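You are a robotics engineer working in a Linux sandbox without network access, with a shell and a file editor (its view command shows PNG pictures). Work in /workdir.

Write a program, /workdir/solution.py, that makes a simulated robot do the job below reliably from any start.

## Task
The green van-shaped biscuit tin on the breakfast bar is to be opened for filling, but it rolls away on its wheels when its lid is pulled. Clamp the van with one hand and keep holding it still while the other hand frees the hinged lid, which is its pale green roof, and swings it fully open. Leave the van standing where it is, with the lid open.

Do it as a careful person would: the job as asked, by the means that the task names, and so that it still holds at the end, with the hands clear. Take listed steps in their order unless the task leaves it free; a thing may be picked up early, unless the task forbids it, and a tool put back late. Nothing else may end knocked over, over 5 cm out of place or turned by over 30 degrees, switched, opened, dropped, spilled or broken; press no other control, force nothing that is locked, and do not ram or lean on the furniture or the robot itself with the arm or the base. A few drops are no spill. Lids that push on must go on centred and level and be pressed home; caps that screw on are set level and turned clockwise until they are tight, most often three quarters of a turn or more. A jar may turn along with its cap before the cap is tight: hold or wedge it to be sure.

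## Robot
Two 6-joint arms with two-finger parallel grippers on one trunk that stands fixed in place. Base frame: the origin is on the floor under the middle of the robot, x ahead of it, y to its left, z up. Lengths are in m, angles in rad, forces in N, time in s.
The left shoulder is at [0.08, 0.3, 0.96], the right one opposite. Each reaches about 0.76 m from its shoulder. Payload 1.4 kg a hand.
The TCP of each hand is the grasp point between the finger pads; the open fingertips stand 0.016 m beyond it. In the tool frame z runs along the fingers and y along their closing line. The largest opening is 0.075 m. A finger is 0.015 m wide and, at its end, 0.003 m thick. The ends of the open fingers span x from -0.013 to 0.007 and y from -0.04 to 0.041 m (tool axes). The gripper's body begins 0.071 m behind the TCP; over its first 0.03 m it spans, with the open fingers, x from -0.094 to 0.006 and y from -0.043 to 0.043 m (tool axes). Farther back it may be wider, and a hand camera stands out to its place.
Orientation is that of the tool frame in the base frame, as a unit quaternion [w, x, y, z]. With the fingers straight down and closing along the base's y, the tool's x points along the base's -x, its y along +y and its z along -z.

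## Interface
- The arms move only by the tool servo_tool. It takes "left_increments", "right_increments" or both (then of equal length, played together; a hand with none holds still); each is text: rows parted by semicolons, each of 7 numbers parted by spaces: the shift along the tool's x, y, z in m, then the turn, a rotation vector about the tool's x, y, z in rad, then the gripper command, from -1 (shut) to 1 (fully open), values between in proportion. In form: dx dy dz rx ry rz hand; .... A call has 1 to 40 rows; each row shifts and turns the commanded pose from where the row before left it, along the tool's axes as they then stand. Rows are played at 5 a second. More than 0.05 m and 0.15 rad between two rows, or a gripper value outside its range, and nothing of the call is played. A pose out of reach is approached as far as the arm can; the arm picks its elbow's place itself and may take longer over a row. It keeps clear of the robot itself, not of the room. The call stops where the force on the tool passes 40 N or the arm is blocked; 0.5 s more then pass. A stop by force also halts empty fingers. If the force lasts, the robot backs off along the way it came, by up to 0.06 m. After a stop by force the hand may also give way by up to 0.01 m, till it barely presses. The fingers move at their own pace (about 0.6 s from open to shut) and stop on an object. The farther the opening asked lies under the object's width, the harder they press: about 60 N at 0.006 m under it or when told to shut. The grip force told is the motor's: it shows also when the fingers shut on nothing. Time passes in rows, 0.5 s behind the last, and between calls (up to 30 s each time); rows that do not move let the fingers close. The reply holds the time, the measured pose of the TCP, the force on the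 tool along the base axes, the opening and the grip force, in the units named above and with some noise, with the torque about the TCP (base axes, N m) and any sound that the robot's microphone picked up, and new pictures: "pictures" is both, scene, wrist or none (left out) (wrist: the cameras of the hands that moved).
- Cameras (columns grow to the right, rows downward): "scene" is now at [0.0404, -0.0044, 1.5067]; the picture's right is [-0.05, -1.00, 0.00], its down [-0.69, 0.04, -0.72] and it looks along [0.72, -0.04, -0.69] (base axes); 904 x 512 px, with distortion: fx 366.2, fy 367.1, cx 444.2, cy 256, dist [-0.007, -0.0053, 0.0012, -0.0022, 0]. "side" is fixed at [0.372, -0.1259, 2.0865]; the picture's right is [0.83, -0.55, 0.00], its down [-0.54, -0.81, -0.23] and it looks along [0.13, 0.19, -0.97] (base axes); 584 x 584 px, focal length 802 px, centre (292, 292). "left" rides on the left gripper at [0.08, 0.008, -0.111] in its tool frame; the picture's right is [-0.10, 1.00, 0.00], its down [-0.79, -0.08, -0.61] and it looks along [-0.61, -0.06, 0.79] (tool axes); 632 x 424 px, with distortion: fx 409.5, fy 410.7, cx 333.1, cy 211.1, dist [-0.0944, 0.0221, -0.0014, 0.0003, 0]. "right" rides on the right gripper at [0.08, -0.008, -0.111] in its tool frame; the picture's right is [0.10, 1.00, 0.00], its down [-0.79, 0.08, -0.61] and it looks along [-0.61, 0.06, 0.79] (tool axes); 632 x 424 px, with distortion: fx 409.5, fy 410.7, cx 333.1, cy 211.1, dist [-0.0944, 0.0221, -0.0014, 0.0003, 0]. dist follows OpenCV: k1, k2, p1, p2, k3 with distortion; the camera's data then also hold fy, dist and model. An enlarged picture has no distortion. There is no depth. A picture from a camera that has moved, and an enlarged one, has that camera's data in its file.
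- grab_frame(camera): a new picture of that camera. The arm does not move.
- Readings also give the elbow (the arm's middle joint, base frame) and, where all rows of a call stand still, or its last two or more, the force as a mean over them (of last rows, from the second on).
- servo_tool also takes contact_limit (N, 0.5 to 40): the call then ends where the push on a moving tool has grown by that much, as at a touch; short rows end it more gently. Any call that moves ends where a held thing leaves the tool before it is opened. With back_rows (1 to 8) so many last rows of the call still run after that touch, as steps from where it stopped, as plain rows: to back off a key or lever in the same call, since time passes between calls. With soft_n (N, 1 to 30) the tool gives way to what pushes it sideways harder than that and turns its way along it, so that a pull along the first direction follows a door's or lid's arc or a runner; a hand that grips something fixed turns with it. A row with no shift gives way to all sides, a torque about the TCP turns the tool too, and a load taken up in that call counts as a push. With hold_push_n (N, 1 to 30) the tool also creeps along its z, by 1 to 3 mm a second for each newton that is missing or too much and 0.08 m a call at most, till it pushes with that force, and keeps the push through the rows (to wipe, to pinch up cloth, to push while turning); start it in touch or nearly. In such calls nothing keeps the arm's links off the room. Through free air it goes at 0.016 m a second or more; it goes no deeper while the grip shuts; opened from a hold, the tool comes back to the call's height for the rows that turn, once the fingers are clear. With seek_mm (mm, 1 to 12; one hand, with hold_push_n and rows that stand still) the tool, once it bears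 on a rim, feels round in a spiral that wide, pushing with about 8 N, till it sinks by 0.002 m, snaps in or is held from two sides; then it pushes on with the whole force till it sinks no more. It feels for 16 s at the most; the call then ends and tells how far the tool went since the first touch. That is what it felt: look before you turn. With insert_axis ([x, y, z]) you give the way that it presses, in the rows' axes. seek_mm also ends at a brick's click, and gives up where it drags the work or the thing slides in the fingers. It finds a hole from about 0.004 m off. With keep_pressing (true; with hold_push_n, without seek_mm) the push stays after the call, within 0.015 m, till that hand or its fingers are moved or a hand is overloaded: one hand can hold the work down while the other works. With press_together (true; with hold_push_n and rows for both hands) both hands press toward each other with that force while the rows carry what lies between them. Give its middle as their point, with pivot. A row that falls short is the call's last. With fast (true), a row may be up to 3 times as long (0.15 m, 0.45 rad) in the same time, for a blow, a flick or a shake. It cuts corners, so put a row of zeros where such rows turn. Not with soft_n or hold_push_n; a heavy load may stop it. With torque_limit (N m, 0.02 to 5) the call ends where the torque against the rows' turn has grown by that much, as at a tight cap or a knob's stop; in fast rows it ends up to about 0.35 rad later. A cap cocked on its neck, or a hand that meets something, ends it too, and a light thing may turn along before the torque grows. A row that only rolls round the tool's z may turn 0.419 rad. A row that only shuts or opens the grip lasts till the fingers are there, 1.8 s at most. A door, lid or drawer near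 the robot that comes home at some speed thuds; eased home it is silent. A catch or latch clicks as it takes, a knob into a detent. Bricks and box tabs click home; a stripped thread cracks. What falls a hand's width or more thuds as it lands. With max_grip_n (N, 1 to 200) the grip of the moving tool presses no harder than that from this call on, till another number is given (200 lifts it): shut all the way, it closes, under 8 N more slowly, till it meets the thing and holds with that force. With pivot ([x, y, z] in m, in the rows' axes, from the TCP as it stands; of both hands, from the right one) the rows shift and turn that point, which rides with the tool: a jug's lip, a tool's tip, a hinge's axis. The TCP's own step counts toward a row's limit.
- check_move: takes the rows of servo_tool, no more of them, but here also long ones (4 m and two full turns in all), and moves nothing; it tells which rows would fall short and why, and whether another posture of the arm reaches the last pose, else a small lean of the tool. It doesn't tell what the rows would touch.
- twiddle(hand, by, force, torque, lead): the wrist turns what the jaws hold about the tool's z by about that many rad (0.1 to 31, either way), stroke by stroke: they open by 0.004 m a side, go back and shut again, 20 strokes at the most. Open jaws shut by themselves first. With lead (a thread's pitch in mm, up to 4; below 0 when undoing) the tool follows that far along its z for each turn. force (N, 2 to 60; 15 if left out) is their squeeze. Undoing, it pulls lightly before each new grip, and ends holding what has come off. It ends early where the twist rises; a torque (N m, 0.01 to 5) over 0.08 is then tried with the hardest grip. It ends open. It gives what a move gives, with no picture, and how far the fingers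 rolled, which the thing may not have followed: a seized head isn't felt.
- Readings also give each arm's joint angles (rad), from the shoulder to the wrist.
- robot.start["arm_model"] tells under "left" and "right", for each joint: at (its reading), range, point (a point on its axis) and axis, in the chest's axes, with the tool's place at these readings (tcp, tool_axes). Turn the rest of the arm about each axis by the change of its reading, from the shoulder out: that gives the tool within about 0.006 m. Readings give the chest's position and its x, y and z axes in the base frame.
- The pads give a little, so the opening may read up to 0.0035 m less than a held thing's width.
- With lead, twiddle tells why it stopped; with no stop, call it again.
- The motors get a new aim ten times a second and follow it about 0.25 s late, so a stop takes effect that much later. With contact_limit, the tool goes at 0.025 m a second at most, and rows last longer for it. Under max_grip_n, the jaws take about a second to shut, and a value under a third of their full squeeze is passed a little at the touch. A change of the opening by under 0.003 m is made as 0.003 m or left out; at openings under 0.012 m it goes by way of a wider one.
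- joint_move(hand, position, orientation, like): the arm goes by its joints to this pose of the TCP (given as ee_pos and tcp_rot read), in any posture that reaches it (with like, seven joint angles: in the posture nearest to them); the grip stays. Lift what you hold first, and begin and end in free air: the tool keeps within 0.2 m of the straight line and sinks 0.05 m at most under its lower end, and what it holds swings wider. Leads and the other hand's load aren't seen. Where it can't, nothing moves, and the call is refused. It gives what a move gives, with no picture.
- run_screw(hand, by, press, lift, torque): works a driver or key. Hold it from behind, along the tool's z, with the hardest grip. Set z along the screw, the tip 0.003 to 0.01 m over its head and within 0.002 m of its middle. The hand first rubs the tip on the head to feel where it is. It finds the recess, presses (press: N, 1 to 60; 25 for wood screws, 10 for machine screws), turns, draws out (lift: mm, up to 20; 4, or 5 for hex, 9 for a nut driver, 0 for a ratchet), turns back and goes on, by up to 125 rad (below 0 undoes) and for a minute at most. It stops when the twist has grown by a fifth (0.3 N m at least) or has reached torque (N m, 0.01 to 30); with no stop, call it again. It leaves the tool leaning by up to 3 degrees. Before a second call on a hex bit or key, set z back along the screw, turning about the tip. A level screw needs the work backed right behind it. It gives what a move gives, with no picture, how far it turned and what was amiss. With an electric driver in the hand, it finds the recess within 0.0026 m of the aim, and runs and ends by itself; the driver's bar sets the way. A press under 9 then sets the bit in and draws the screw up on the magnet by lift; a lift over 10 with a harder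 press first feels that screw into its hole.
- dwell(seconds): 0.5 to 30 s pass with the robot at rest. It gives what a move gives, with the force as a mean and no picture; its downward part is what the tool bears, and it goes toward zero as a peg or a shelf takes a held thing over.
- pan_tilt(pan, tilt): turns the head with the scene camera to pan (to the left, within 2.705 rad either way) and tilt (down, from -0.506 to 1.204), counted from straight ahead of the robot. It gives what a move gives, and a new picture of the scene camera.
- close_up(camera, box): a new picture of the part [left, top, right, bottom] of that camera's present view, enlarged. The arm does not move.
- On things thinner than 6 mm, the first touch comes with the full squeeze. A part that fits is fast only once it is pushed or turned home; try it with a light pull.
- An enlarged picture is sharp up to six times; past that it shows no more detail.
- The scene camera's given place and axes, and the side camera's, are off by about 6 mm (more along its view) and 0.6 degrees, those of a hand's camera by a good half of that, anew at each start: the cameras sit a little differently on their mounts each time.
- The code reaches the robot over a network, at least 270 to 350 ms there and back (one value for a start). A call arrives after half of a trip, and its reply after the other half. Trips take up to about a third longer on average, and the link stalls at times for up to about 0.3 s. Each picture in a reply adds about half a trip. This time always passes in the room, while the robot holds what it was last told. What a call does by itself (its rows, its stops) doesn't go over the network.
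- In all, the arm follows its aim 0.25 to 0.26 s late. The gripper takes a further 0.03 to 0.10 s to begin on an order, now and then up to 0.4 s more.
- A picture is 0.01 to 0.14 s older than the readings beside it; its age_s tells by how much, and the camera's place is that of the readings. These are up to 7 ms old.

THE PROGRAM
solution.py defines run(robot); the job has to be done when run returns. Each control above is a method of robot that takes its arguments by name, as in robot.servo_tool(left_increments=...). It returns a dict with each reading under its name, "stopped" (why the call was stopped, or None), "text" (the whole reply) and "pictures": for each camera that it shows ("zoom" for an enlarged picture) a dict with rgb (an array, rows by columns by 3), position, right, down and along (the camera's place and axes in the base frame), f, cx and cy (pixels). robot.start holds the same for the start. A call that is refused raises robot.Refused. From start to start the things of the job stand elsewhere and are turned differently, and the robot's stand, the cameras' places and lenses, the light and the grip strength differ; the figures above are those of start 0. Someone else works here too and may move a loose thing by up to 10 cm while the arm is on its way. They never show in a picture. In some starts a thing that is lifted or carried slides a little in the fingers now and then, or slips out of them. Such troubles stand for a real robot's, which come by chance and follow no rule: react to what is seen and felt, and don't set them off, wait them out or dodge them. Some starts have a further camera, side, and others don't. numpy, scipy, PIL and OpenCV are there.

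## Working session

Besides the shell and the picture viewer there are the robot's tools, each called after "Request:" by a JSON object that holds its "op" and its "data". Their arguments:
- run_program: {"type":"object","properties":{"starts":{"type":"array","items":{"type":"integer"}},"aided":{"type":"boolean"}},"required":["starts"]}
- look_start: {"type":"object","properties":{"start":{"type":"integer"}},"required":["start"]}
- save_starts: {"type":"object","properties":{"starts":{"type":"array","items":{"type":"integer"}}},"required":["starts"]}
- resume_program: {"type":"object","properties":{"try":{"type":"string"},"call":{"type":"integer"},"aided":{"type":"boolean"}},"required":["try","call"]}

Start 0 reads:
time_s: 0.0
left_ee_pos: [0.3061, 0.2978, 1.0333]
left_tcp_rot: [0.003, 0.004, 1.0, -0.003]
left_contact_force: [0.3, -1.3, -0.1]
left_torque: [0.02, -0.02, 0.02]
left_width: 0.075
left_gripper_force: 0.1
left_joint angles: [0.005, 0.082, 0.0, 1.525, 1.529, 1.566, -0.003]
left_elbow: [0.1019, 0.3, 1.223]
right_ee_pos: [0.2366, -0.4631, 1.0348]
right_tcp_rot: [0.0, 0.003, 1.0, -0.004]
right_contact_force: [0.5, 1.4, -0.1]
right_torque: [0.0, 0.03, 0.0]
right_width: 0.075
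right_gripper_force: 0.1
right_joint angles: [-0.632, 0.023, 0.0, 1.583, 1.529, 1.578, -0.627]
right_elbow: [0.0811, -0.3151, 1.2239]
chest position: [-0.0001, 0.0, 0.96]
chest axes: [[1.0, 0.0, 0.0], [0.0, 1.0, 0.0], [0.0, 0.0, 1.0]]
head pan, tilt: [-0.051, 0.764]
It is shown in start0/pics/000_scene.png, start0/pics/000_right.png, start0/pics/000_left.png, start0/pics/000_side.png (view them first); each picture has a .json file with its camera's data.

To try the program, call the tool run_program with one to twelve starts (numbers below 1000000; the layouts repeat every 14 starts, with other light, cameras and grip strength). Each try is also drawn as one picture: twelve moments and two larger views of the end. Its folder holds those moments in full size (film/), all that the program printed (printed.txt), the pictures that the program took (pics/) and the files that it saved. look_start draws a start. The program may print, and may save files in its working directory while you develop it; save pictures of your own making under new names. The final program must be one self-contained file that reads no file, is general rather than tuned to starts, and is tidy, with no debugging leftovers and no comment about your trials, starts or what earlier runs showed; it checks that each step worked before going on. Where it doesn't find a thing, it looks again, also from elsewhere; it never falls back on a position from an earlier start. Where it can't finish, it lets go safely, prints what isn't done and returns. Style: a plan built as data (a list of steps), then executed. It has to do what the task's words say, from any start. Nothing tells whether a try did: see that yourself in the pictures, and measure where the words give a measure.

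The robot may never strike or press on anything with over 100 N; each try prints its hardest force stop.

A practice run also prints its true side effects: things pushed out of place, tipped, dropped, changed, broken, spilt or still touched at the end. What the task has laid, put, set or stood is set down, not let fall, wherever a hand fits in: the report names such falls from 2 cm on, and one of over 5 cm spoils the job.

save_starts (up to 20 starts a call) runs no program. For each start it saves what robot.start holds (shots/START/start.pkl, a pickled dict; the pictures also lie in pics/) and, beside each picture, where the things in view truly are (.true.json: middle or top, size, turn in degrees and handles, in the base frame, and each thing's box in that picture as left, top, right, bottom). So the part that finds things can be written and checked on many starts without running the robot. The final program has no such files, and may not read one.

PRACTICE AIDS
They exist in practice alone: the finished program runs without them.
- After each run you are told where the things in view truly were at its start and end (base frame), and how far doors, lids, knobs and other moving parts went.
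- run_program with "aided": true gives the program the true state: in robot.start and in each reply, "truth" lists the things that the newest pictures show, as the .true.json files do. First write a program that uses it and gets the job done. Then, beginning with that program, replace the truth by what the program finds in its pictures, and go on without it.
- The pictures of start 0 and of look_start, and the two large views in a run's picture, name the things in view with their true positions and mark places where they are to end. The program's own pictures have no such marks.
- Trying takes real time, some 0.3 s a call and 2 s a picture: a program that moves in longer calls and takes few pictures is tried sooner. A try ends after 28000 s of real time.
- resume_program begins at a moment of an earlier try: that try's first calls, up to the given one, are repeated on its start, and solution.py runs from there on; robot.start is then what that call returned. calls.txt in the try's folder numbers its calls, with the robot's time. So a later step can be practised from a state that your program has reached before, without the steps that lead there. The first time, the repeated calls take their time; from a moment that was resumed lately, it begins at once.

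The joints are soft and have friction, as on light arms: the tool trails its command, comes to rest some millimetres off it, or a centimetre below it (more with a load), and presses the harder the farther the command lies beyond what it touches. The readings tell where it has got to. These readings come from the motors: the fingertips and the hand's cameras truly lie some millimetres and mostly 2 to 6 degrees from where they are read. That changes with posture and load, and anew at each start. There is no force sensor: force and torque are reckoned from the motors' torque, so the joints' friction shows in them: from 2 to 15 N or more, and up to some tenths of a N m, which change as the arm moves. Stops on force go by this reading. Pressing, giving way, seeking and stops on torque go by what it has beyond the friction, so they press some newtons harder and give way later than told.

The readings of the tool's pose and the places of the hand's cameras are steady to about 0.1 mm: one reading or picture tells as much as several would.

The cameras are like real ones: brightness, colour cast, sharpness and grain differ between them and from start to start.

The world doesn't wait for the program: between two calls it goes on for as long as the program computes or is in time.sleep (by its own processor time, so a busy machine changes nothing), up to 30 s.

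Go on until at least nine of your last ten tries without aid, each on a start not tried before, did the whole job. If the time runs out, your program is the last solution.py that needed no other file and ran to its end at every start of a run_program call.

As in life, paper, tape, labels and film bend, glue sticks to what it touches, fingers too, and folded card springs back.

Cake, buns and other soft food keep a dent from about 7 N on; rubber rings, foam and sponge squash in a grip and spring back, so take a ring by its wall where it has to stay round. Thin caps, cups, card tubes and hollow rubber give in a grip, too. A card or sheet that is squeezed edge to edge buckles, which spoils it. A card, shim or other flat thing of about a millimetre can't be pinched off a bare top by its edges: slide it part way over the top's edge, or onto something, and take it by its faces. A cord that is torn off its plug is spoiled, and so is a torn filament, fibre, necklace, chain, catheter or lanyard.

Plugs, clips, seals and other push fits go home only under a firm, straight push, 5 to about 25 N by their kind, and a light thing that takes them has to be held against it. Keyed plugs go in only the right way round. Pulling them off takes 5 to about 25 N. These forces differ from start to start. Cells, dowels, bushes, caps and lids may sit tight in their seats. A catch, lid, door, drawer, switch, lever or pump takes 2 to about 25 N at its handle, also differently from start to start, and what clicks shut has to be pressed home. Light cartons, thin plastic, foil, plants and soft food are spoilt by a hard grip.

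```bash
cd /workdir; ls -laR . | head -50; for f in start0/pics/*.json; do echo $f; cat $f; echo; done
```

```text
.:
total 16
drwxr-xr-x  4 agent agent 4096 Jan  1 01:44 .
drwxr-xr-x 22 root  root  4096 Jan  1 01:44 ..
drwxr-xr-x  2 agent agent 4096 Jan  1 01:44 pics
drwxr-xr-x  3 agent agent 4096 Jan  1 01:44 start0

./pics:
total 8
drwxr-xr-x 2 agent agent 4096 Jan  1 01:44 .
drwxr-xr-x 4 agent agent 4096 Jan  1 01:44 ..

./start0:
total 12
drwxr-xr-x 3 agent agent 4096 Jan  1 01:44 .
drwxr-xr-x 4 agent agent 4096 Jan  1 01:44 ..
drwxr-xr-x 2 agent agent 4096 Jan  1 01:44 pics

./start0/pics:
total 1636
drwxr-xr-x 2 agent agent   4096 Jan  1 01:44 .
drwxr-xr-x 3 agent agent   4096 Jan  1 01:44 ..
-rw-r--r-- 1 agent agent    278 Jan  1  1970 000_left.json
-rw-r--r-- 1 agent agent 272165 Jan  1  1970 000_left.png
-rw-r--r-- 1 agent agent    279 Jan  1  1970 000_right.json
-rw-r--r-- 1 agent agent 302091 Jan  1  1970 000_right.png
-rw-r--r-- 1 agent agent    278 Jan  1  1970 000_scene.json
-rw-r--r-- 1 agent agent 636123 Jan  1  1970 000_scene.png
-rw-r--r-- 1 agent agent    197 Jan  1  1970 000_side.json
-rw-r--r-- 1 agent agent 432867 Jan  1  1970 000_side.png
start0/pics/000_left.json
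{"position": [0.2254, 0.3079, 1.1437], "right": [0.106, 0.9943, -0.0041], "down": [0.7827, -0.0809, 0.6172], "along": [0.6134, -0.0686, -0.7868], "f": 409.5, "cx": 333.1, "cy": 211.1, "fy": 410.7, "dist": [-0.0944, 0.0221, -0.0014, 0.0003, 0], "model": "radial", "age_s": 0.054}
start0/pics/000_right.json
{"position": [0.1568, -0.4693, 1.1454], "right": [-0.0929, 0.9957, -0.0098], "down": [0.7859, 0.0793, 0.6132], "along": [0.6113, 0.0492, -0.7899], "f": 409.5, "cx": 333.1, "cy": 211.1, "fy": 410.7, "dist": [-0.0944, 0.0221, -0.0014, 0.0003, 0], "model": "radial", "age_s": 0.028}
start0/pics/000_scene.json
{"position": [0.0404, -0.0044, 1.5067], "right": [-0.0514, -0.9987, 0.0], "down": [-0.6917, 0.0356, -0.7213], "along": [0.7203, -0.0371, -0.6927], "f": 366.2, "cx": 444.2, "cy": 256.0, "fy": 367.1, "dist": [-0.007, -0.0053, 0.0012, -0.0022, 0], "model": "radial", "age_s": 0.03}
start0/pics/000_side.json
{"position": [0.372, -0.1259, 2.0865], "right": [0.8334, -0.5527, 0.0], "down": [-0.5377, -0.8109, -0.2309], "along": [0.1276, 0.1925, -0.973], "f": 802.3, "cx": 292.0, "cy": 292.0, "age_s": 0.096}
```

View /workdir/start0/pics/000_scene.png

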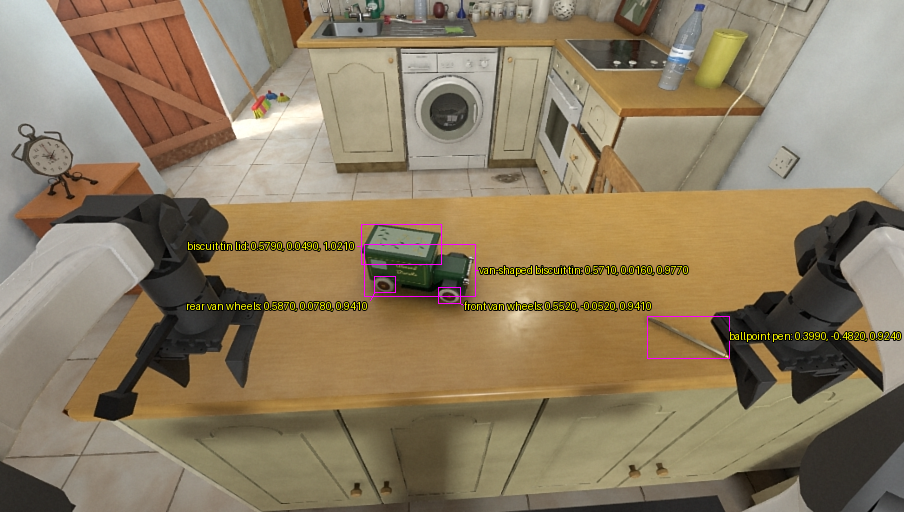

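View /workdir/start0/pics/000_right.png

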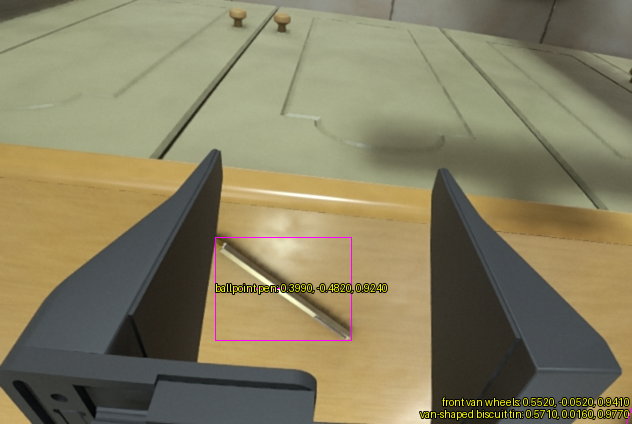

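View /workdir/start0/pics/000_left.png

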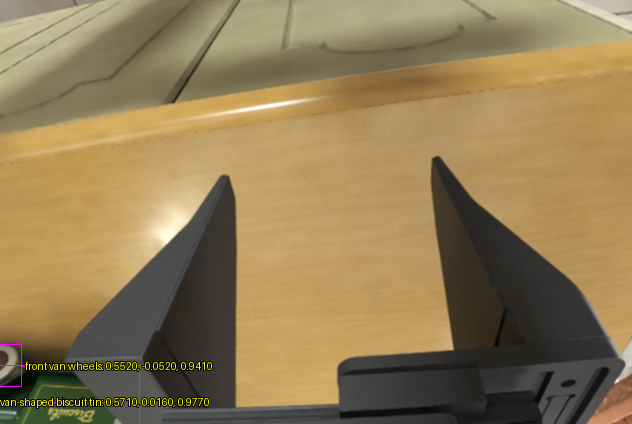

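View /workdir/start0/pics/000_side.png

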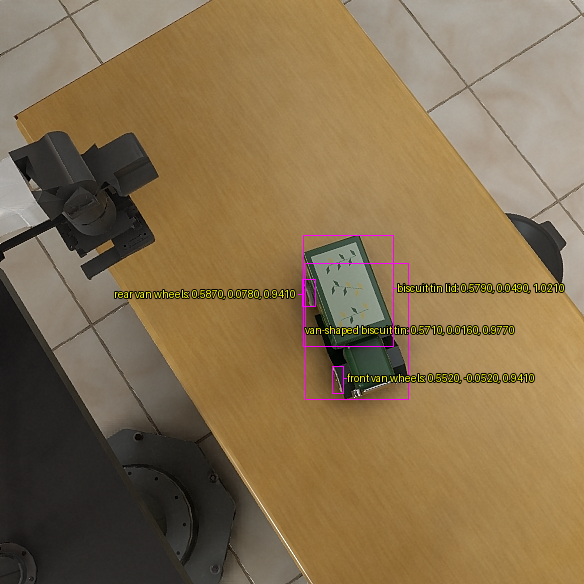

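Request:
{"op": "save_starts", "data": {"starts": [0,1,2,3,4,5,6,7,8,9,10,11,12,13]}}

```text
shots/0: start.pkl, pics/000_scene.true.json, pics/000_right.true.json, pics/000_left.true.json, pics/000_side.true.json
shots/1: start.pkl, pics/000_scene.true.json, pics/000_right.true.json, pics/000_left.true.json, pics/000_side.true.json
shots/2: start.pkl, pics/000_scene.true.json, pics/000_right.true.json, pics/000_left.true.json, pics/000_side.true.json
shots/3: start.pkl, pics/000_scene.true.json, pics/000_right.true.json, pics/000_left.true.json, pics/000_side.true.json
shots/4: start.pkl, pics/000_scene.true.json, pics/000_right.true.json, pics/000_left.true.json, pics/000_side.true.json
shots/5: start.pkl, pics/000_scene.true.json, pics/000_right.true.json, pics/000_left.true.json, pics/000_side.true.json
shots/6: start.pkl, pics/000_scene.true.json, pics/000_right.true.json, pics/000_left.true.json, pics/000_side.true.json
shots/7: start.pkl, pics/000_scene.true.json, pics/000_right.true.json, pics/000_left.true.json, pics/000_side.true.json
shots/8: start.pkl, pics/000_scene.true.json, pics/000_right.true.json, pics/000_left.true.json, pics/000_side.true.json
shots/9: start.pkl, pics/000_scene.true.json, pics/000_right.true.json, pics/000_left.true.json, pics/000_side.true.json
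shots/10: start.pkl, pics/000_scene.true.json, pics/000_right.true.json, pics/000_left.true.json, pics/000_side.true.json
shots/11: start.pkl, pics/000_scene.true.json, pics/000_right.true.json, pics/000_left.true.json, pics/000_side.true.json
shots/12: start.pkl, pics/000_scene.true.json, pics/000_right.true.json, pics/000_left.true.json, pics/000_side.true.json
shots/13: start.pkl, pics/000_scene.true.json, pics/000_right.true.json, pics/000_left.true.json, pics/000_side.true.json
```

```bash
cd /workdir; ls -R shots/0 shots/1; cat shots/0/pics/000_scene.true.json; echo; python3 -c "
import pickle
d=pickle.load(open('shots/0/start.pkl','rb'))
for k,v in d.items():
    if k=='pictures':
        for c,p in v.items(): print(c,{a:(b if a!='rgb' else b.shape) for a,b in p.items()})
    else: print(k,':',v)
"; nproc; free -g; python3 -V; pip list 2>/dev/null
```

```text
shots/0:
pics
start.pkl

shots/0/pics:
000_left.json
000_left.png
000_left.true.json
000_right.json
000_right.png
000_right.true.json
000_scene.json
000_scene.png
000_scene.true.json
000_side.json
000_side.png
000_side.true.json

shots/1:
pics
start.pkl

shots/1/pics:
000_left.json
000_left.png
000_left.true.json
000_right.json
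000_right.png
000_right.true.json
000_scene.json
000_scene.png
000_scene.true.json
000_side.json
000_side.png
000_side.true.json
{"time_s": 0.0, "things": [{"name": "van-shaped biscuit tin", "centre": [0.571, 0.016, 0.977], "size": [0.2, 0.078, 0.078], "yaw": 75.0, "tilt": 0, "foot_top_z": [0.938, 1.016], "box": [364, 244, 475, 296]}, {"name": "biscuit tin lid", "centre": [0.579, 0.049, 1.021], "handles": [[0.562, -0.017, 1.02]], "moves": "turns", "axis": [-0.97, 0.26, 0.0], "pivot": [0.597, 0.114, 1.018], "now": -0.0, "shut_open": [0.0, 110.0], "box": [361, 224, 441, 264]}, {"name": "ballpoint pen", "centre": [0.399, -0.482, 0.924], "size": [0.15, 0.008, 0.008], "yaw": -130.0, "tilt": 0, "foot_top_z": [0.92, 0.928], "box": [647, 316, 729, 358]}, {"name": "rear van wheels", "centre": [0.587, 0.078, 0.941], "moves": "turns", "axis": [-0.97, 0.26, 0.0], "pivot": [0.587, 0.078, 0.941], "now": 0.0, "shut_open": [0.0, 360.0], "box": [374, 276, 395, 292]}, {"name": "front van wheels", "centre": [0.552, -0.052, 0.941], "moves": "turns", "axis": [-0.97, 0.26, 0.0], "pivot": [0.552, -0.052, 0.941], "now": 0.0, "shut_open": [0.0, 360.0], "box": [438, 287, 460, 303]}]}
stopped : None
text : time_s: 0.0
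left_ee_pos: [0.3061, 0.2978, 1.0333]
left_tcp_rot: [0.003, 0.004, 1.0, -0.003]
left_contact_force: [0.3, -1.3, -0.1]
left_torque: [0.02, -0.02, 0.02]
left_width: 0.075
left_gripper_force: 0.1
left_joint angles: [0.005, 0.082, 0.0, 1.525, 1.529, 1.566, -0.003]
left_elbow: [0.1019, 0.3, 1.223]
right_ee_pos: [0.2366, -0.4631, 1.0348]
right_tcp_rot: [0.0, 0.003, 1.0, -0.004]
right_contact_force: [0.5, 1.4, -0.1]
right_torque: [0.0, 0.03, 0.0]
right_width: 0.075
right_gripper_force: 0.1
right_joint angles: [-0.632, 0.023, 0.0, 1.583, 1.529, 1.578, -0.627]
right_elbow: [0.0811, -0.3151, 1.2239]
chest position: [-0.0001, 0.0, 0.96]
chest axes: [[1.0, 0.0, 0.0], [0.0, 1.0, 0.0], [0.0, 0.0, 1.0]]
head pan, tilt: [-0.051, 0.764]
time_s : 0.0
left_ee_pos : [0.3061, 0.2978, 1.0333]
left_tcp_rot : [0.003, 0.004, 1.0, -0.003]
left_contact_force : [0.3, -1.3, -0.1]
left_torque : [0.02, -0.02, 0.02]
left_width : 0.075
left_gripper_force : 0.1
left_joint angles : [0.005, 0.082, 0.0, 1.525, 1.529, 1.566, -0.003]
left_elbow : [0.1019, 0.3, 1.223]
right_ee_pos : [0.2366, -0.4631, 1.0348]
right_tcp_rot : [0.0, 0.003, 1.0, -0.004]
right_contact_force : [0.5, 1.4, -0.1]
right_torque : [0.0, 0.03, 0.0]
right_width : 0.075
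right_gripper_force : 0.1
right_joint angles : [-0.632, 0.023, 0.0, 1.583, 1.529, 1.578, -0.627]
right_elbow : [0.0811, -0.3151, 1.2239]
chest position : [-0.0001, 0.0, 0.96]
chest axes : [[1.0, 0.0, 0.0], [0.0, 1.0, 0.0], [0.0, 0.0, 1.0]]
head pan, tilt : [-0.051, 0.764]
scene {'position': array([ 0.0404, -0.0044,  1.5067]), 'right': array([-0.0514, -0.9987,  0.    ]), 'down': array([-0.6917,  0.0356, -0.7213]), 'along': array([ 0.7203, -0.0371, -0.6927]), 'f': 366.2, 'cx': 444.2, 'cy': 256.0, 'fy': 367.1, 'dist': array([-0.007 , -0.0053,  0.0012, -0.0022,  0.    ]), 'model': 'radial', 'age_s': 0.03, 'rgb': (512, 904, 3)}
right {'position': array([ 0.1568, -0.4693,  1.1454]), 'right': array([-0.0929,  0.9957, -0.0098]), 'down': array([0.7859, 0.0793, 0.6132]), 'along': array([ 0.6113,  0.0492, -0.7899]), 'f': 409.5, 'cx': 333.1, 'cy': 211.1, 'fy': 410.7, 'dist': array([-0.0944,  0.0221, -0.0014,  0.0003,  0.    ]), 'model': 'radial', 'age_s': 0.028, 'rgb': (424, 632, 3)}
left {'position': array([0.2254, 0.3079, 1.1437]), 'right': array([ 0.106 ,  0.9943, -0.0041]), 'down': array([ 0.7827, -0.0809,  0.6172]), 'along': array([ 0.6134, -0.0686, -0.7868]), 'f': 409.5, 'cx': 333.1, 'cy': 211.1, 'fy': 410.7, 'dist': array([-0.0944,  0.0221, -0.0014,  0.0003,  0.    ]), 'model': 'radial', 'age_s': 0.054, 'rgb': (424, 632, 3)}
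side {'position': array([ 0.372 , -0.1259,  2.0865]), 'right': array([ 0.8334, -0.5527,  0.    ]), 'down': array([-0.5377, -0.8109, -0.2309]), 'along': array([ 0.1276,  0.1925, -0.973 ]), 'f': 802.3, 'cx': 292.0, 'cy': 292.0, 'age_s': 0.096, 'rgb': (584, 584, 3)}
arm_model : {'left': {'at': [0.00576, 0.08221, 0.0, 1.52594, 1.52891, 1.56626, -0.00314], 'range': [[-2.58309, 3.01942], [-1.53589, 2.05949], [0.0, 0.0], [0.03491, 3.05433], [-1.53589, 1.53589], [0.03491, 3.10669], [-2.05949, 2.05949]], 'point': [[0.06, 0.3, -0.0409], [0.08, 0.2999, 0.0], [0.08, 0.2999, 0.0], [0.1017, 0.2997, 0.2631], [0.3487, 0.2983, 0.3139], [0.3886, 0.2981, 0.2401], [0.3493, 0.2982, 0.2046]], 'axis': [[0.0, 0.0, -1.0], [0.0057, 1.0, 0.0], [0.0, 0.0, 0.0], [0.0057, 1.0, 0.0], [0.0057, 1.0, 0.0], [1.0, -0.0057, 0.0046], [-0.0046, 0.0045, 1.0]], 'slides': [False, False, False, False, False, False, False], 'tcp': [0.3059, 0.298, 0.0734], 'tool_axes': [[-1.0, 0.0089, -0.0047], [0.0089, 1.0, -0.0045], [0.0046, -0.0045, -1.0]]}, 'right': {'at': [-0.63216, 0.02304, 0.0, 1.58354, 1.52926, 1.57795, -0.62745], 'range': [[-2.58309, 3.01942], [-1.53589, 2.05949], [0.0, 0.0], [0.03491, 3.05433], [-1.53589, 1.53589], [0.03491, 3.10669], [-2.05949, 2.05949]], 'point': [[0.06, -0.3, -0.0409], [0.0761, -0.3118, 0.0], [0.0761, -0.3118, 0.0], [0.0811, -0.3154, 0.2639], [0.2803, -0.4614, 0.3151], [0.3125, -0.485, 0.2414], [0.2807, -0.462, 0.2058]], 'axis': [[0.0, 0.0, 1.0], [0.5909, 0.8067, 0.0], [0.0, 0.0, 0.0], [0.5909, 0.8067, 0.0], [0.5909, 0.8067, 0.0], [-0.8067, 0.5909, -0.0058], [0.0005, -0.0092, -1.0]], 'slides': [False, False, False, False, False, False, False], 'tcp': [0.2367, -0.463, 0.0748], 'tool_axes': [[-1.0, 0.0048, -0.0005], [0.0048, 0.9999, -0.0092], [0.0005, -0.0092, -1.0]]}}
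2
               total        used        free      shared  buff/cache   available
Mem:               3           0           3           0           0           3
Swap:              0           0           0
Python 3.13.15
```

```bash
cd /workdir; python3 -c "
import json,pickle
for s in range(14):
    t=json.load(open(f'shots/{s}/pics/000_scene.true.json'))
    d=pickle.load(open(f'shots/{s}/start.pkl','rb'))
    print(s, list(d['pictures']), d['left_ee_pos'], d['right_ee_pos'], d['head pan, tilt'], d['chest position'], d['pictures']['scene']['position'])
    for x in t['things']:
        if 'wheels' in x['name']: continue
        print('   ',{k:v for k,v in x.items() if k not in('box','moves','tilt')})
"
python3 -c "
from PIL import Image
ims=[Image.open(f'shots/{s}/pics/000_scene.png') for s in range(14)]
for k in range(0,14,6):
    sub=ims[k:k+6]
    W=Image.new('RGB',(904*2,512*3))
    for i,m in enumerate(sub): W.paste(m,((i%2)*904,(i//2)*512))
    W.save(f'pics/mont{k}.png')
"; python3 -c "import cv2,scipy,numpy;print(cv2.__version__,scipy.__version__,numpy.__version__)"; python3 -c "import matplotlib"; python3 -c "import mujoco"; python3 -c "import torch"
```

```text
0 ['scene', 'right', 'left', 'side'] [0.3061, 0.2978, 1.0333] [0.2366, -0.4631, 1.0348] [-0.051, 0.764] [-0.0001, 0.0, 0.96] [ 0.0404 -0.0044  1.5067]
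    {'name': 'van-shaped biscuit tin', 'centre': [0.571, 0.016, 0.977], 'size': [0.2, 0.078, 0.078], 'yaw': 75.0, 'foot_top_z': [0.938, 1.016]}
    {'name': 'biscuit tin lid', 'centre': [0.579, 0.049, 1.021], 'handles': [[0.562, -0.017, 1.02]], 'axis': [-0.97, 0.26, 0.0], 'pivot': [0.597, 0.114, 1.018], 'now': -0.0, 'shut_open': [0.0, 110.0]}
    {'name': 'ballpoint pen', 'centre': [0.399, -0.482, 0.924], 'size': [0.15, 0.008, 0.008], 'yaw': -130.0, 'foot_top_z': [0.92, 0.928]}
1 ['scene', 'right', 'left', 'side'] [0.3069, 0.2999, 0.8856] [0.3084, -0.3003, 0.8849] [0.045, 0.707] [0.0002, 0.0001, 0.9599] [0.043  0.004  1.5117]
    {'name': 'van-shaped biscuit tin', 'centre': [0.549, -0.048, 0.977], 'size': [0.2, 0.078, 0.078], 'yaw': 75.0, 'foot_top_z': [0.938, 1.016]}
    {'name': 'biscuit tin lid', 'centre': [0.557, -0.015, 1.021], 'handles': [[0.54, -0.081, 1.02]], 'axis': [-0.97, 0.26, 0.0], 'pivot': [0.575, 0.05, 1.018], 'now': -0.0, 'shut_open': [0.0, 110.0]}
    {'name': 'left bar cupboard left door', 'centre': [0.445, 0.267, 0.491], 'handles': [[0.414, 0.114, 0.36]], 'axis': [0.0, 0.0, -1.0], 'pivot': [0.437, 0.457, 0.1], 'now': 0.0, 'shut_open': [0.0, 90.0]}
2 ['scene', 'right', 'left', 'side'] [0.3077, 0.3026, 1.0329] [0.2381, -0.4614, 1.0346] [-0.398, 0.806] [0.0001, -0.0, 0.96] [ 0.0318 -0.0327  1.5031]
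    {'name': 'van-shaped biscuit tin', 'centre': [0.571, -0.044, 0.977], 'size': [0.2, 0.078, 0.078], 'yaw': 75.0, 'foot_top_z': [0.938, 1.016]}
    {'name': 'biscuit tin lid', 'centre': [0.579, -0.011, 1.021], 'handles': [[0.562, -0.077, 1.02]], 'axis': [-0.97, 0.26, 0.0], 'pivot': [0.597, 0.054, 1.018], 'now': -0.0, 'shut_open': [0.0, 110.0]}
    {'name': 'ballpoint pen', 'centre': [0.399, -0.482, 0.924], 'size': [0.15, 0.008, 0.008], 'yaw': -130.0, 'foot_top_z': [0.92, 0.928]}
3 ['scene', 'right', 'left', 'side'] [0.2991, 0.2442, 0.8846] [0.2982, -0.2464, 0.8844] [0.417, 0.777] [0.0001, 0.0001, 0.9602] [0.0325 0.0348 1.5057]
    {'name': 'van-shaped biscuit tin', 'centre': [0.504, 0.002, 0.977], 'size': [0.2, 0.078, 0.078], 'yaw': 75.0, 'foot_top_z': [0.938, 1.016]}
    {'name': 'biscuit tin lid', 'centre': [0.512, 0.035, 1.021], 'handles': [[0.495, -0.031, 1.02]], 'axis': [-0.97, 0.26, 0.0], 'pivot': [0.53, 0.1, 1.018], 'now': -0.0, 'shut_open': [0.0, 110.0]}
    {'name': 'left bar cupboard left door', 'centre': [0.395, 0.317, 0.491], 'handles': [[0.364, 0.164, 0.36]], 'axis': [0.0, 0.0, -1.0], 'pivot': [0.387, 0.507, 0.1], 'now': 0.0, 'shut_open': [0.0, 90.0]}
    {'name': 'left bar cupboard right door', 'centre': [0.395, -0.069, 0.491], 'handles': [[0.364, 0.084, 0.36]], 'axis': [0.0, 0.0, 1.0], 'pivot': [0.387, -0.259, 0.1], 'now': 0.0, 'shut_open': [0.0, 90.0]}
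4 ['scene', 'right', 'left', 'side'] [0.2999, 0.2463, 0.8845] [0.2994, -0.2462, 0.884] [-0.251, 0.661] [-0.0001, 0.0001, 0.9602] [ 0.0422 -0.0226  1.5158]
    {'name': 'van-shaped biscuit tin', 'centre': [0.621, 0.017, 0.977], 'size': [0.2, 0.078, 0.078], 'yaw': 75.0, 'foot_top_z': [0.938, 1.016]}
    {'name': 'biscuit tin lid', 'centre': [0.629, 0.05, 1.021], 'handles': [[0.612, -0.016, 1.02]], 'axis': [-0.97, 0.26, 0.0], 'pivot': [0.647, 0.115, 1.018], 'now': -0.0, 'shut_open': [0.0, 110.0]}
    {'name': 'ballpoint pen', 'centre': [0.449, -0.582, 0.924], 'size': [0.15, 0.008, 0.008], 'yaw': -130.0, 'foot_top_z': [0.92, 0.928]}
    {'name': 'left bar cupboard left door', 'centre': [0.395, 0.267, 0.491], 'handles': [[0.364, 0.114, 0.36]], 'axis': [0.0, 0.0, -1.0], 'pivot': [0.387, 0.457, 0.1], 'now': 0.0, 'shut_open': [0.0, 90.0]}
    {'name': 'left bar cupboard right door', 'centre': [0.395, -0.119, 0.491], 'handles': [[0.364, 0.034, 0.36]], 'axis': [0.0, 0.0, 1.0], 'pivot': [0.387, -0.309, 0.1], 'now': 0.0, 'shut_open': [0.0, 90.0]}
5 ['scene', 'right', 'left', 'side'] [0.3072, 0.3005, 0.8848] [0.3063, -0.2995, 0.8845] [0.187, 0.997] [0.0001, 0.0001, 0.9601] [0.0258 0.0136 1.4881]
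    {'name': 'van-shaped biscuit tin', 'centre': [0.482, -0.048, 0.977], 'size': [0.2, 0.078, 0.078], 'yaw': 75.0, 'foot_top_z': [0.938, 1.016]}
    {'name': 'biscuit tin lid', 'centre': [0.49, -0.015, 1.021], 'handles': [[0.473, -0.081, 1.02]], 'axis': [-0.97, 0.26, 0.0], 'pivot': [0.508, 0.05, 1.018], 'now': -0.0, 'shut_open': [0.0, 110.0]}
    {'name': 'left bar cupboard left door', 'centre': [0.445, 0.267, 0.491], 'handles': [[0.414, 0.114, 0.36]], 'axis': [0.0, 0.0, -1.0], 'pivot': [0.437, 0.457, 0.1], 'now': 0.0, 'shut_open': [0.0, 90.0]}
6 ['scene', 'right', 'left', 'side'] [0.3064, 0.3001, 0.8864] [0.302, -0.2448, 0.8858] [-0.211, 0.831] [0.0001, 0.0001, 0.9601] [ 0.0353 -0.0175  1.5011]
    {'name': 'van-shaped biscuit tin', 'centre': [0.621, -0.02, 0.977], 'size': [0.2, 0.078, 0.078], 'yaw': 75.0, 'foot_top_z': [0.938, 1.016]}
    {'name': 'biscuit tin lid', 'centre': [0.629, 0.013, 1.021], 'handles': [[0.612, -0.053, 1.02]], 'axis': [-0.97, 0.26, 0.0], 'pivot': [0.647, 0.078, 1.018], 'now': -0.0, 'shut_open': [0.0, 110.0]}
    {'name': 'ballpoint pen', 'centre': [0.449, -0.482, 0.924], 'size': [0.15, 0.008, 0.008], 'yaw': -130.0, 'foot_top_z': [0.92, 0.928]}
    {'name': 'left bar cupboard left door', 'centre': [0.395, 0.367, 0.491], 'handles': [[0.364, 0.214, 0.36]], 'axis': [0.0, 0.0, -1.0], 'pivot': [0.387, 0.557, 0.1], 'now': 0.0, 'shut_open': [0.0, 90.0]}
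    {'name': 'right bar cupboard left door', 'centre': [0.395, -0.405, 0.491], 'handles': [[0.364, -0.558, 0.36]], 'axis': [0.0, 0.0, -1.0], 'pivot': [0.387, -0.215, 0.1], 'now': 0.0, 'shut_open': [0.0, 90.0]}
7 ['scene', 'right', 'left', 'side'] [0.3055, 0.3025, 1.0329] [0.2373, -0.4622, 1.0346] [-0.127, 0.881] [0.0, 0.0, 0.9603] [ 0.0336 -0.0102  1.4969]
    {'name': 'van-shaped biscuit tin', 'centre': [0.631, 0.002, 0.977], 'size': [0.2, 0.078, 0.078], 'yaw': 75.0, 'foot_top_z': [0.938, 1.016]}
    {'name': 'biscuit tin lid', 'centre': [0.639, 0.035, 1.021], 'handles': [[0.622, -0.031, 1.02]], 'axis': [-0.97, 0.26, 0.0], 'pivot': [0.657, 0.1, 1.018], 'now': -0.0, 'shut_open': [0.0, 110.0]}
    {'name': 'ballpoint pen', 'centre': [0.399, -0.532, 0.924], 'size': [0.15, 0.008, 0.008], 'yaw': -130.0, 'foot_top_z': [0.92, 0.928]}
8 ['scene', 'right', 'left', 'side'] [0.3064, 0.2976, 1.0333] [0.2367, -0.4625, 1.034] [0.208, 0.911] [0.0, 0.0002, 0.9598] [0.0308 0.0161 1.4946]
    {'name': 'van-shaped biscuit tin', 'centre': [0.571, -0.032, 0.977], 'size': [0.2, 0.078, 0.078], 'yaw': 75.0, 'foot_top_z': [0.938, 1.016]}
    {'name': 'biscuit tin lid', 'centre': [0.579, 0.001, 1.021], 'handles': [[0.562, -0.065, 1.02]], 'axis': [-0.97, 0.26, 0.0], 'pivot': [0.597, 0.066, 1.018], 'now': -0.0, 'shut_open': [0.0, 110.0]}
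    {'name': 'ballpoint pen', 'centre': [0.399, -0.682, 0.924], 'size': [0.15, 0.008, 0.008], 'yaw': -130.0, 'foot_top_z': [0.92, 0.928]}
9 ['scene', 'right', 'left', 'side'] [0.308, 0.3, 1.032] [0.2361, -0.4629, 1.0347] [0.129, 0.757] [0.0, -0.0001, 0.9601] [0.0401 0.0112 1.5073]
    {'name': 'van-shaped biscuit tin', 'centre': [0.571, -0.049, 0.977], 'size': [0.2, 0.078, 0.078], 'yaw': 75.0, 'foot_top_z': [0.938, 1.016]}
    {'name': 'biscuit tin lid', 'centre': [0.579, -0.016, 1.021], 'handles': [[0.562, -0.082, 1.02]], 'axis': [-0.97, 0.26, 0.0], 'pivot': [0.597, 0.049, 1.018], 'now': -0.0, 'shut_open': [0.0, 110.0]}
    {'name': 'ballpoint pen', 'centre': [0.399, -0.782, 0.924], 'size': [0.15, 0.008, 0.008], 'yaw': -130.0, 'foot_top_z': [0.92, 0.928]}
10 ['scene', 'right', 'left', 'side'] [0.3002, 0.2453, 0.8847] [0.3, -0.2458, 0.8844] [-0.049, 0.888] [-0.0001, 0.0001, 0.9601] [ 0.0337 -0.0038  1.4963]
    {'name': 'van-shaped biscuit tin', 'centre': [0.553, 0.002, 0.977], 'size': [0.2, 0.078, 0.078], 'yaw': 75.0, 'foot_top_z': [0.938, 1.016]}
    {'name': 'biscuit tin lid', 'centre': [0.561, 0.035, 1.021], 'handles': [[0.544, -0.031, 1.02]], 'axis': [-0.97, 0.26, 0.0], 'pivot': [0.579, 0.1, 1.018], 'now': -0.0, 'shut_open': [0.0, 110.0]}
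    {'name': 'left bar cupboard left door', 'centre': [0.395, 0.317, 0.491], 'handles': [[0.364, 0.164, 0.36]], 'axis': [0.0, 0.0, -1.0], 'pivot': [0.387, 0.507, 0.1], 'now': 0.0, 'shut_open': [0.0, 90.0]}
    {'name': 'left bar cupboard right door', 'centre': [0.395, -0.069, 0.491], 'handles': [[0.364, 0.084, 0.36]], 'axis': [0.0, 0.0, 1.0], 'pivot': [0.387, -0.259, 0.1], 'now': 0.0, 'shut_open': [0.0, 90.0]}
11 ['scene', 'right', 'left', 'side'] [0.3056, 0.3024, 0.8853] [0.3022, -0.2455, 0.8855] [-0.314, 0.621] [-0.0001, -0.0, 0.9599] [ 0.042  -0.0287  1.5195]
    {'name': 'van-shaped biscuit tin', 'centre': [0.547, 0.002, 0.977], 'size': [0.2, 0.078, 0.078], 'yaw': 75.0, 'foot_top_z': [0.938, 1.016]}
    {'name': 'biscuit tin lid', 'centre': [0.555, 0.035, 1.021], 'handles': [[0.538, -0.031, 1.02]], 'axis': [-0.97, 0.26, 0.0], 'pivot': [0.573, 0.1, 1.018], 'now': -0.0, 'shut_open': [0.0, 110.0]}
    {'name': 'left bar cupboard left door', 'centre': [0.395, 0.317, 0.491], 'handles': [[0.364, 0.164, 0.36]], 'axis': [0.0, 0.0, -1.0], 'pivot': [0.387, 0.507, 0.1], 'now': 0.0, 'shut_open': [0.0, 90.0]}
    {'name': 'left bar cupboard right door', 'centre': [0.395, -0.069, 0.491], 'handles': [[0.364, 0.084, 0.36]], 'axis': [0.0, 0.0, 1.0], 'pivot': [0.387, -0.259, 0.1], 'now': 0.0, 'shut_open': [0.0, 90.0]}
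12 ['scene', 'right', 'left', 'side'] [0.3051, 0.3024, 0.885] [0.3008, -0.2437, 0.8845] [0.049, 0.745] [-0.0, -0.0001, 0.96] [0.0413 0.0042 1.5084]
    {'name': 'van-shaped biscuit tin', 'centre': [0.621, -0.073, 0.977], 'size': [0.2, 0.078, 0.078], 'yaw': 75.0, 'foot_top_z': [0.938, 1.016]}
    {'name': 'biscuit tin lid', 'centre': [0.629, -0.04, 1.021], 'handles': [[0.612, -0.106, 1.02]], 'axis': [-0.97, 0.26, 0.0], 'pivot': [0.647, 0.025, 1.018], 'now': -0.0, 'shut_open': [0.0, 110.0]}
    {'name': 'ballpoint pen', 'centre': [0.449, -0.482, 0.924], 'size': [0.15, 0.008, 0.008], 'yaw': -130.0, 'foot_top_z': [0.92, 0.928]}
    {'name': 'left bar cupboard left door', 'centre': [0.395, 0.367, 0.491], 'handles': [[0.364, 0.214, 0.36]], 'axis': [0.0, 0.0, -1.0], 'pivot': [0.387, 0.557, 0.1], 'now': 0.0, 'shut_open': [0.0, 90.0]}
    {'name': 'right bar cupboard left door', 'centre': [0.395, -0.405, 0.491], 'handles': [[0.364, -0.558, 0.36]], 'axis': [0.0, 0.0, -1.0], 'pivot': [0.387, -0.215, 0.1], 'now': 0.0, 'shut_open': [0.0, 90.0]}
13 ['scene', 'right', 'left', 'side'] [0.2994, 0.2441, 0.8854] [0.2997, -0.2465, 0.8844] [-0.26, 0.773] [-0.0, 0.0, 0.9599] [ 0.0372 -0.0221  1.5059]
    {'name': 'van-shaped biscuit tin', 'centre': [0.578, 0.002, 0.977], 'size': [0.2, 0.078, 0.078], 'yaw': 75.0, 'foot_top_z': [0.938, 1.016]}
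    {'name': 'biscuit tin lid', 'centre': [0.586, 0.035, 1.021], 'handles': [[0.569, -0.031, 1.02]], 'axis': [-0.97, 0.26, 0.0], 'pivot': [0.604, 0.1, 1.018], 'now': -0.0, 'shut_open': [0.0, 110.0]}
    {'name': 'left bar cupboard left door', 'centre': [0.395, 0.317, 0.491], 'handles': [[0.364, 0.164, 0.36]], 'axis': [0.0, 0.0, -1.0], 'pivot': [0.387, 0.507, 0.1], 'now': 0.0, 'shut_open': [0.0, 90.0]}
    {'name': 'left bar cupboard right door', 'centre': [0.395, -0.069, 0.491], 'handles': [[0.364, 0.084, 0.36]], 'axis': [0.0, 0.0, 1.0], 'pivot': [0.387, -0.259, 0.1], 'now': 0.0, 'shut_open': [0.0, 90.0]}
4.12.0 1.16.1 2.3.5Traceback (most recent call last):
  File "<string>", line 1, in <module>
    import matplotlib
ModuleNotFoundError: No module named 'matplotlib'
Traceback (most recent call last):
  File "<string>", line 1, in <module>
    import torch
ModuleNotFoundError: No module named 'torch'
```

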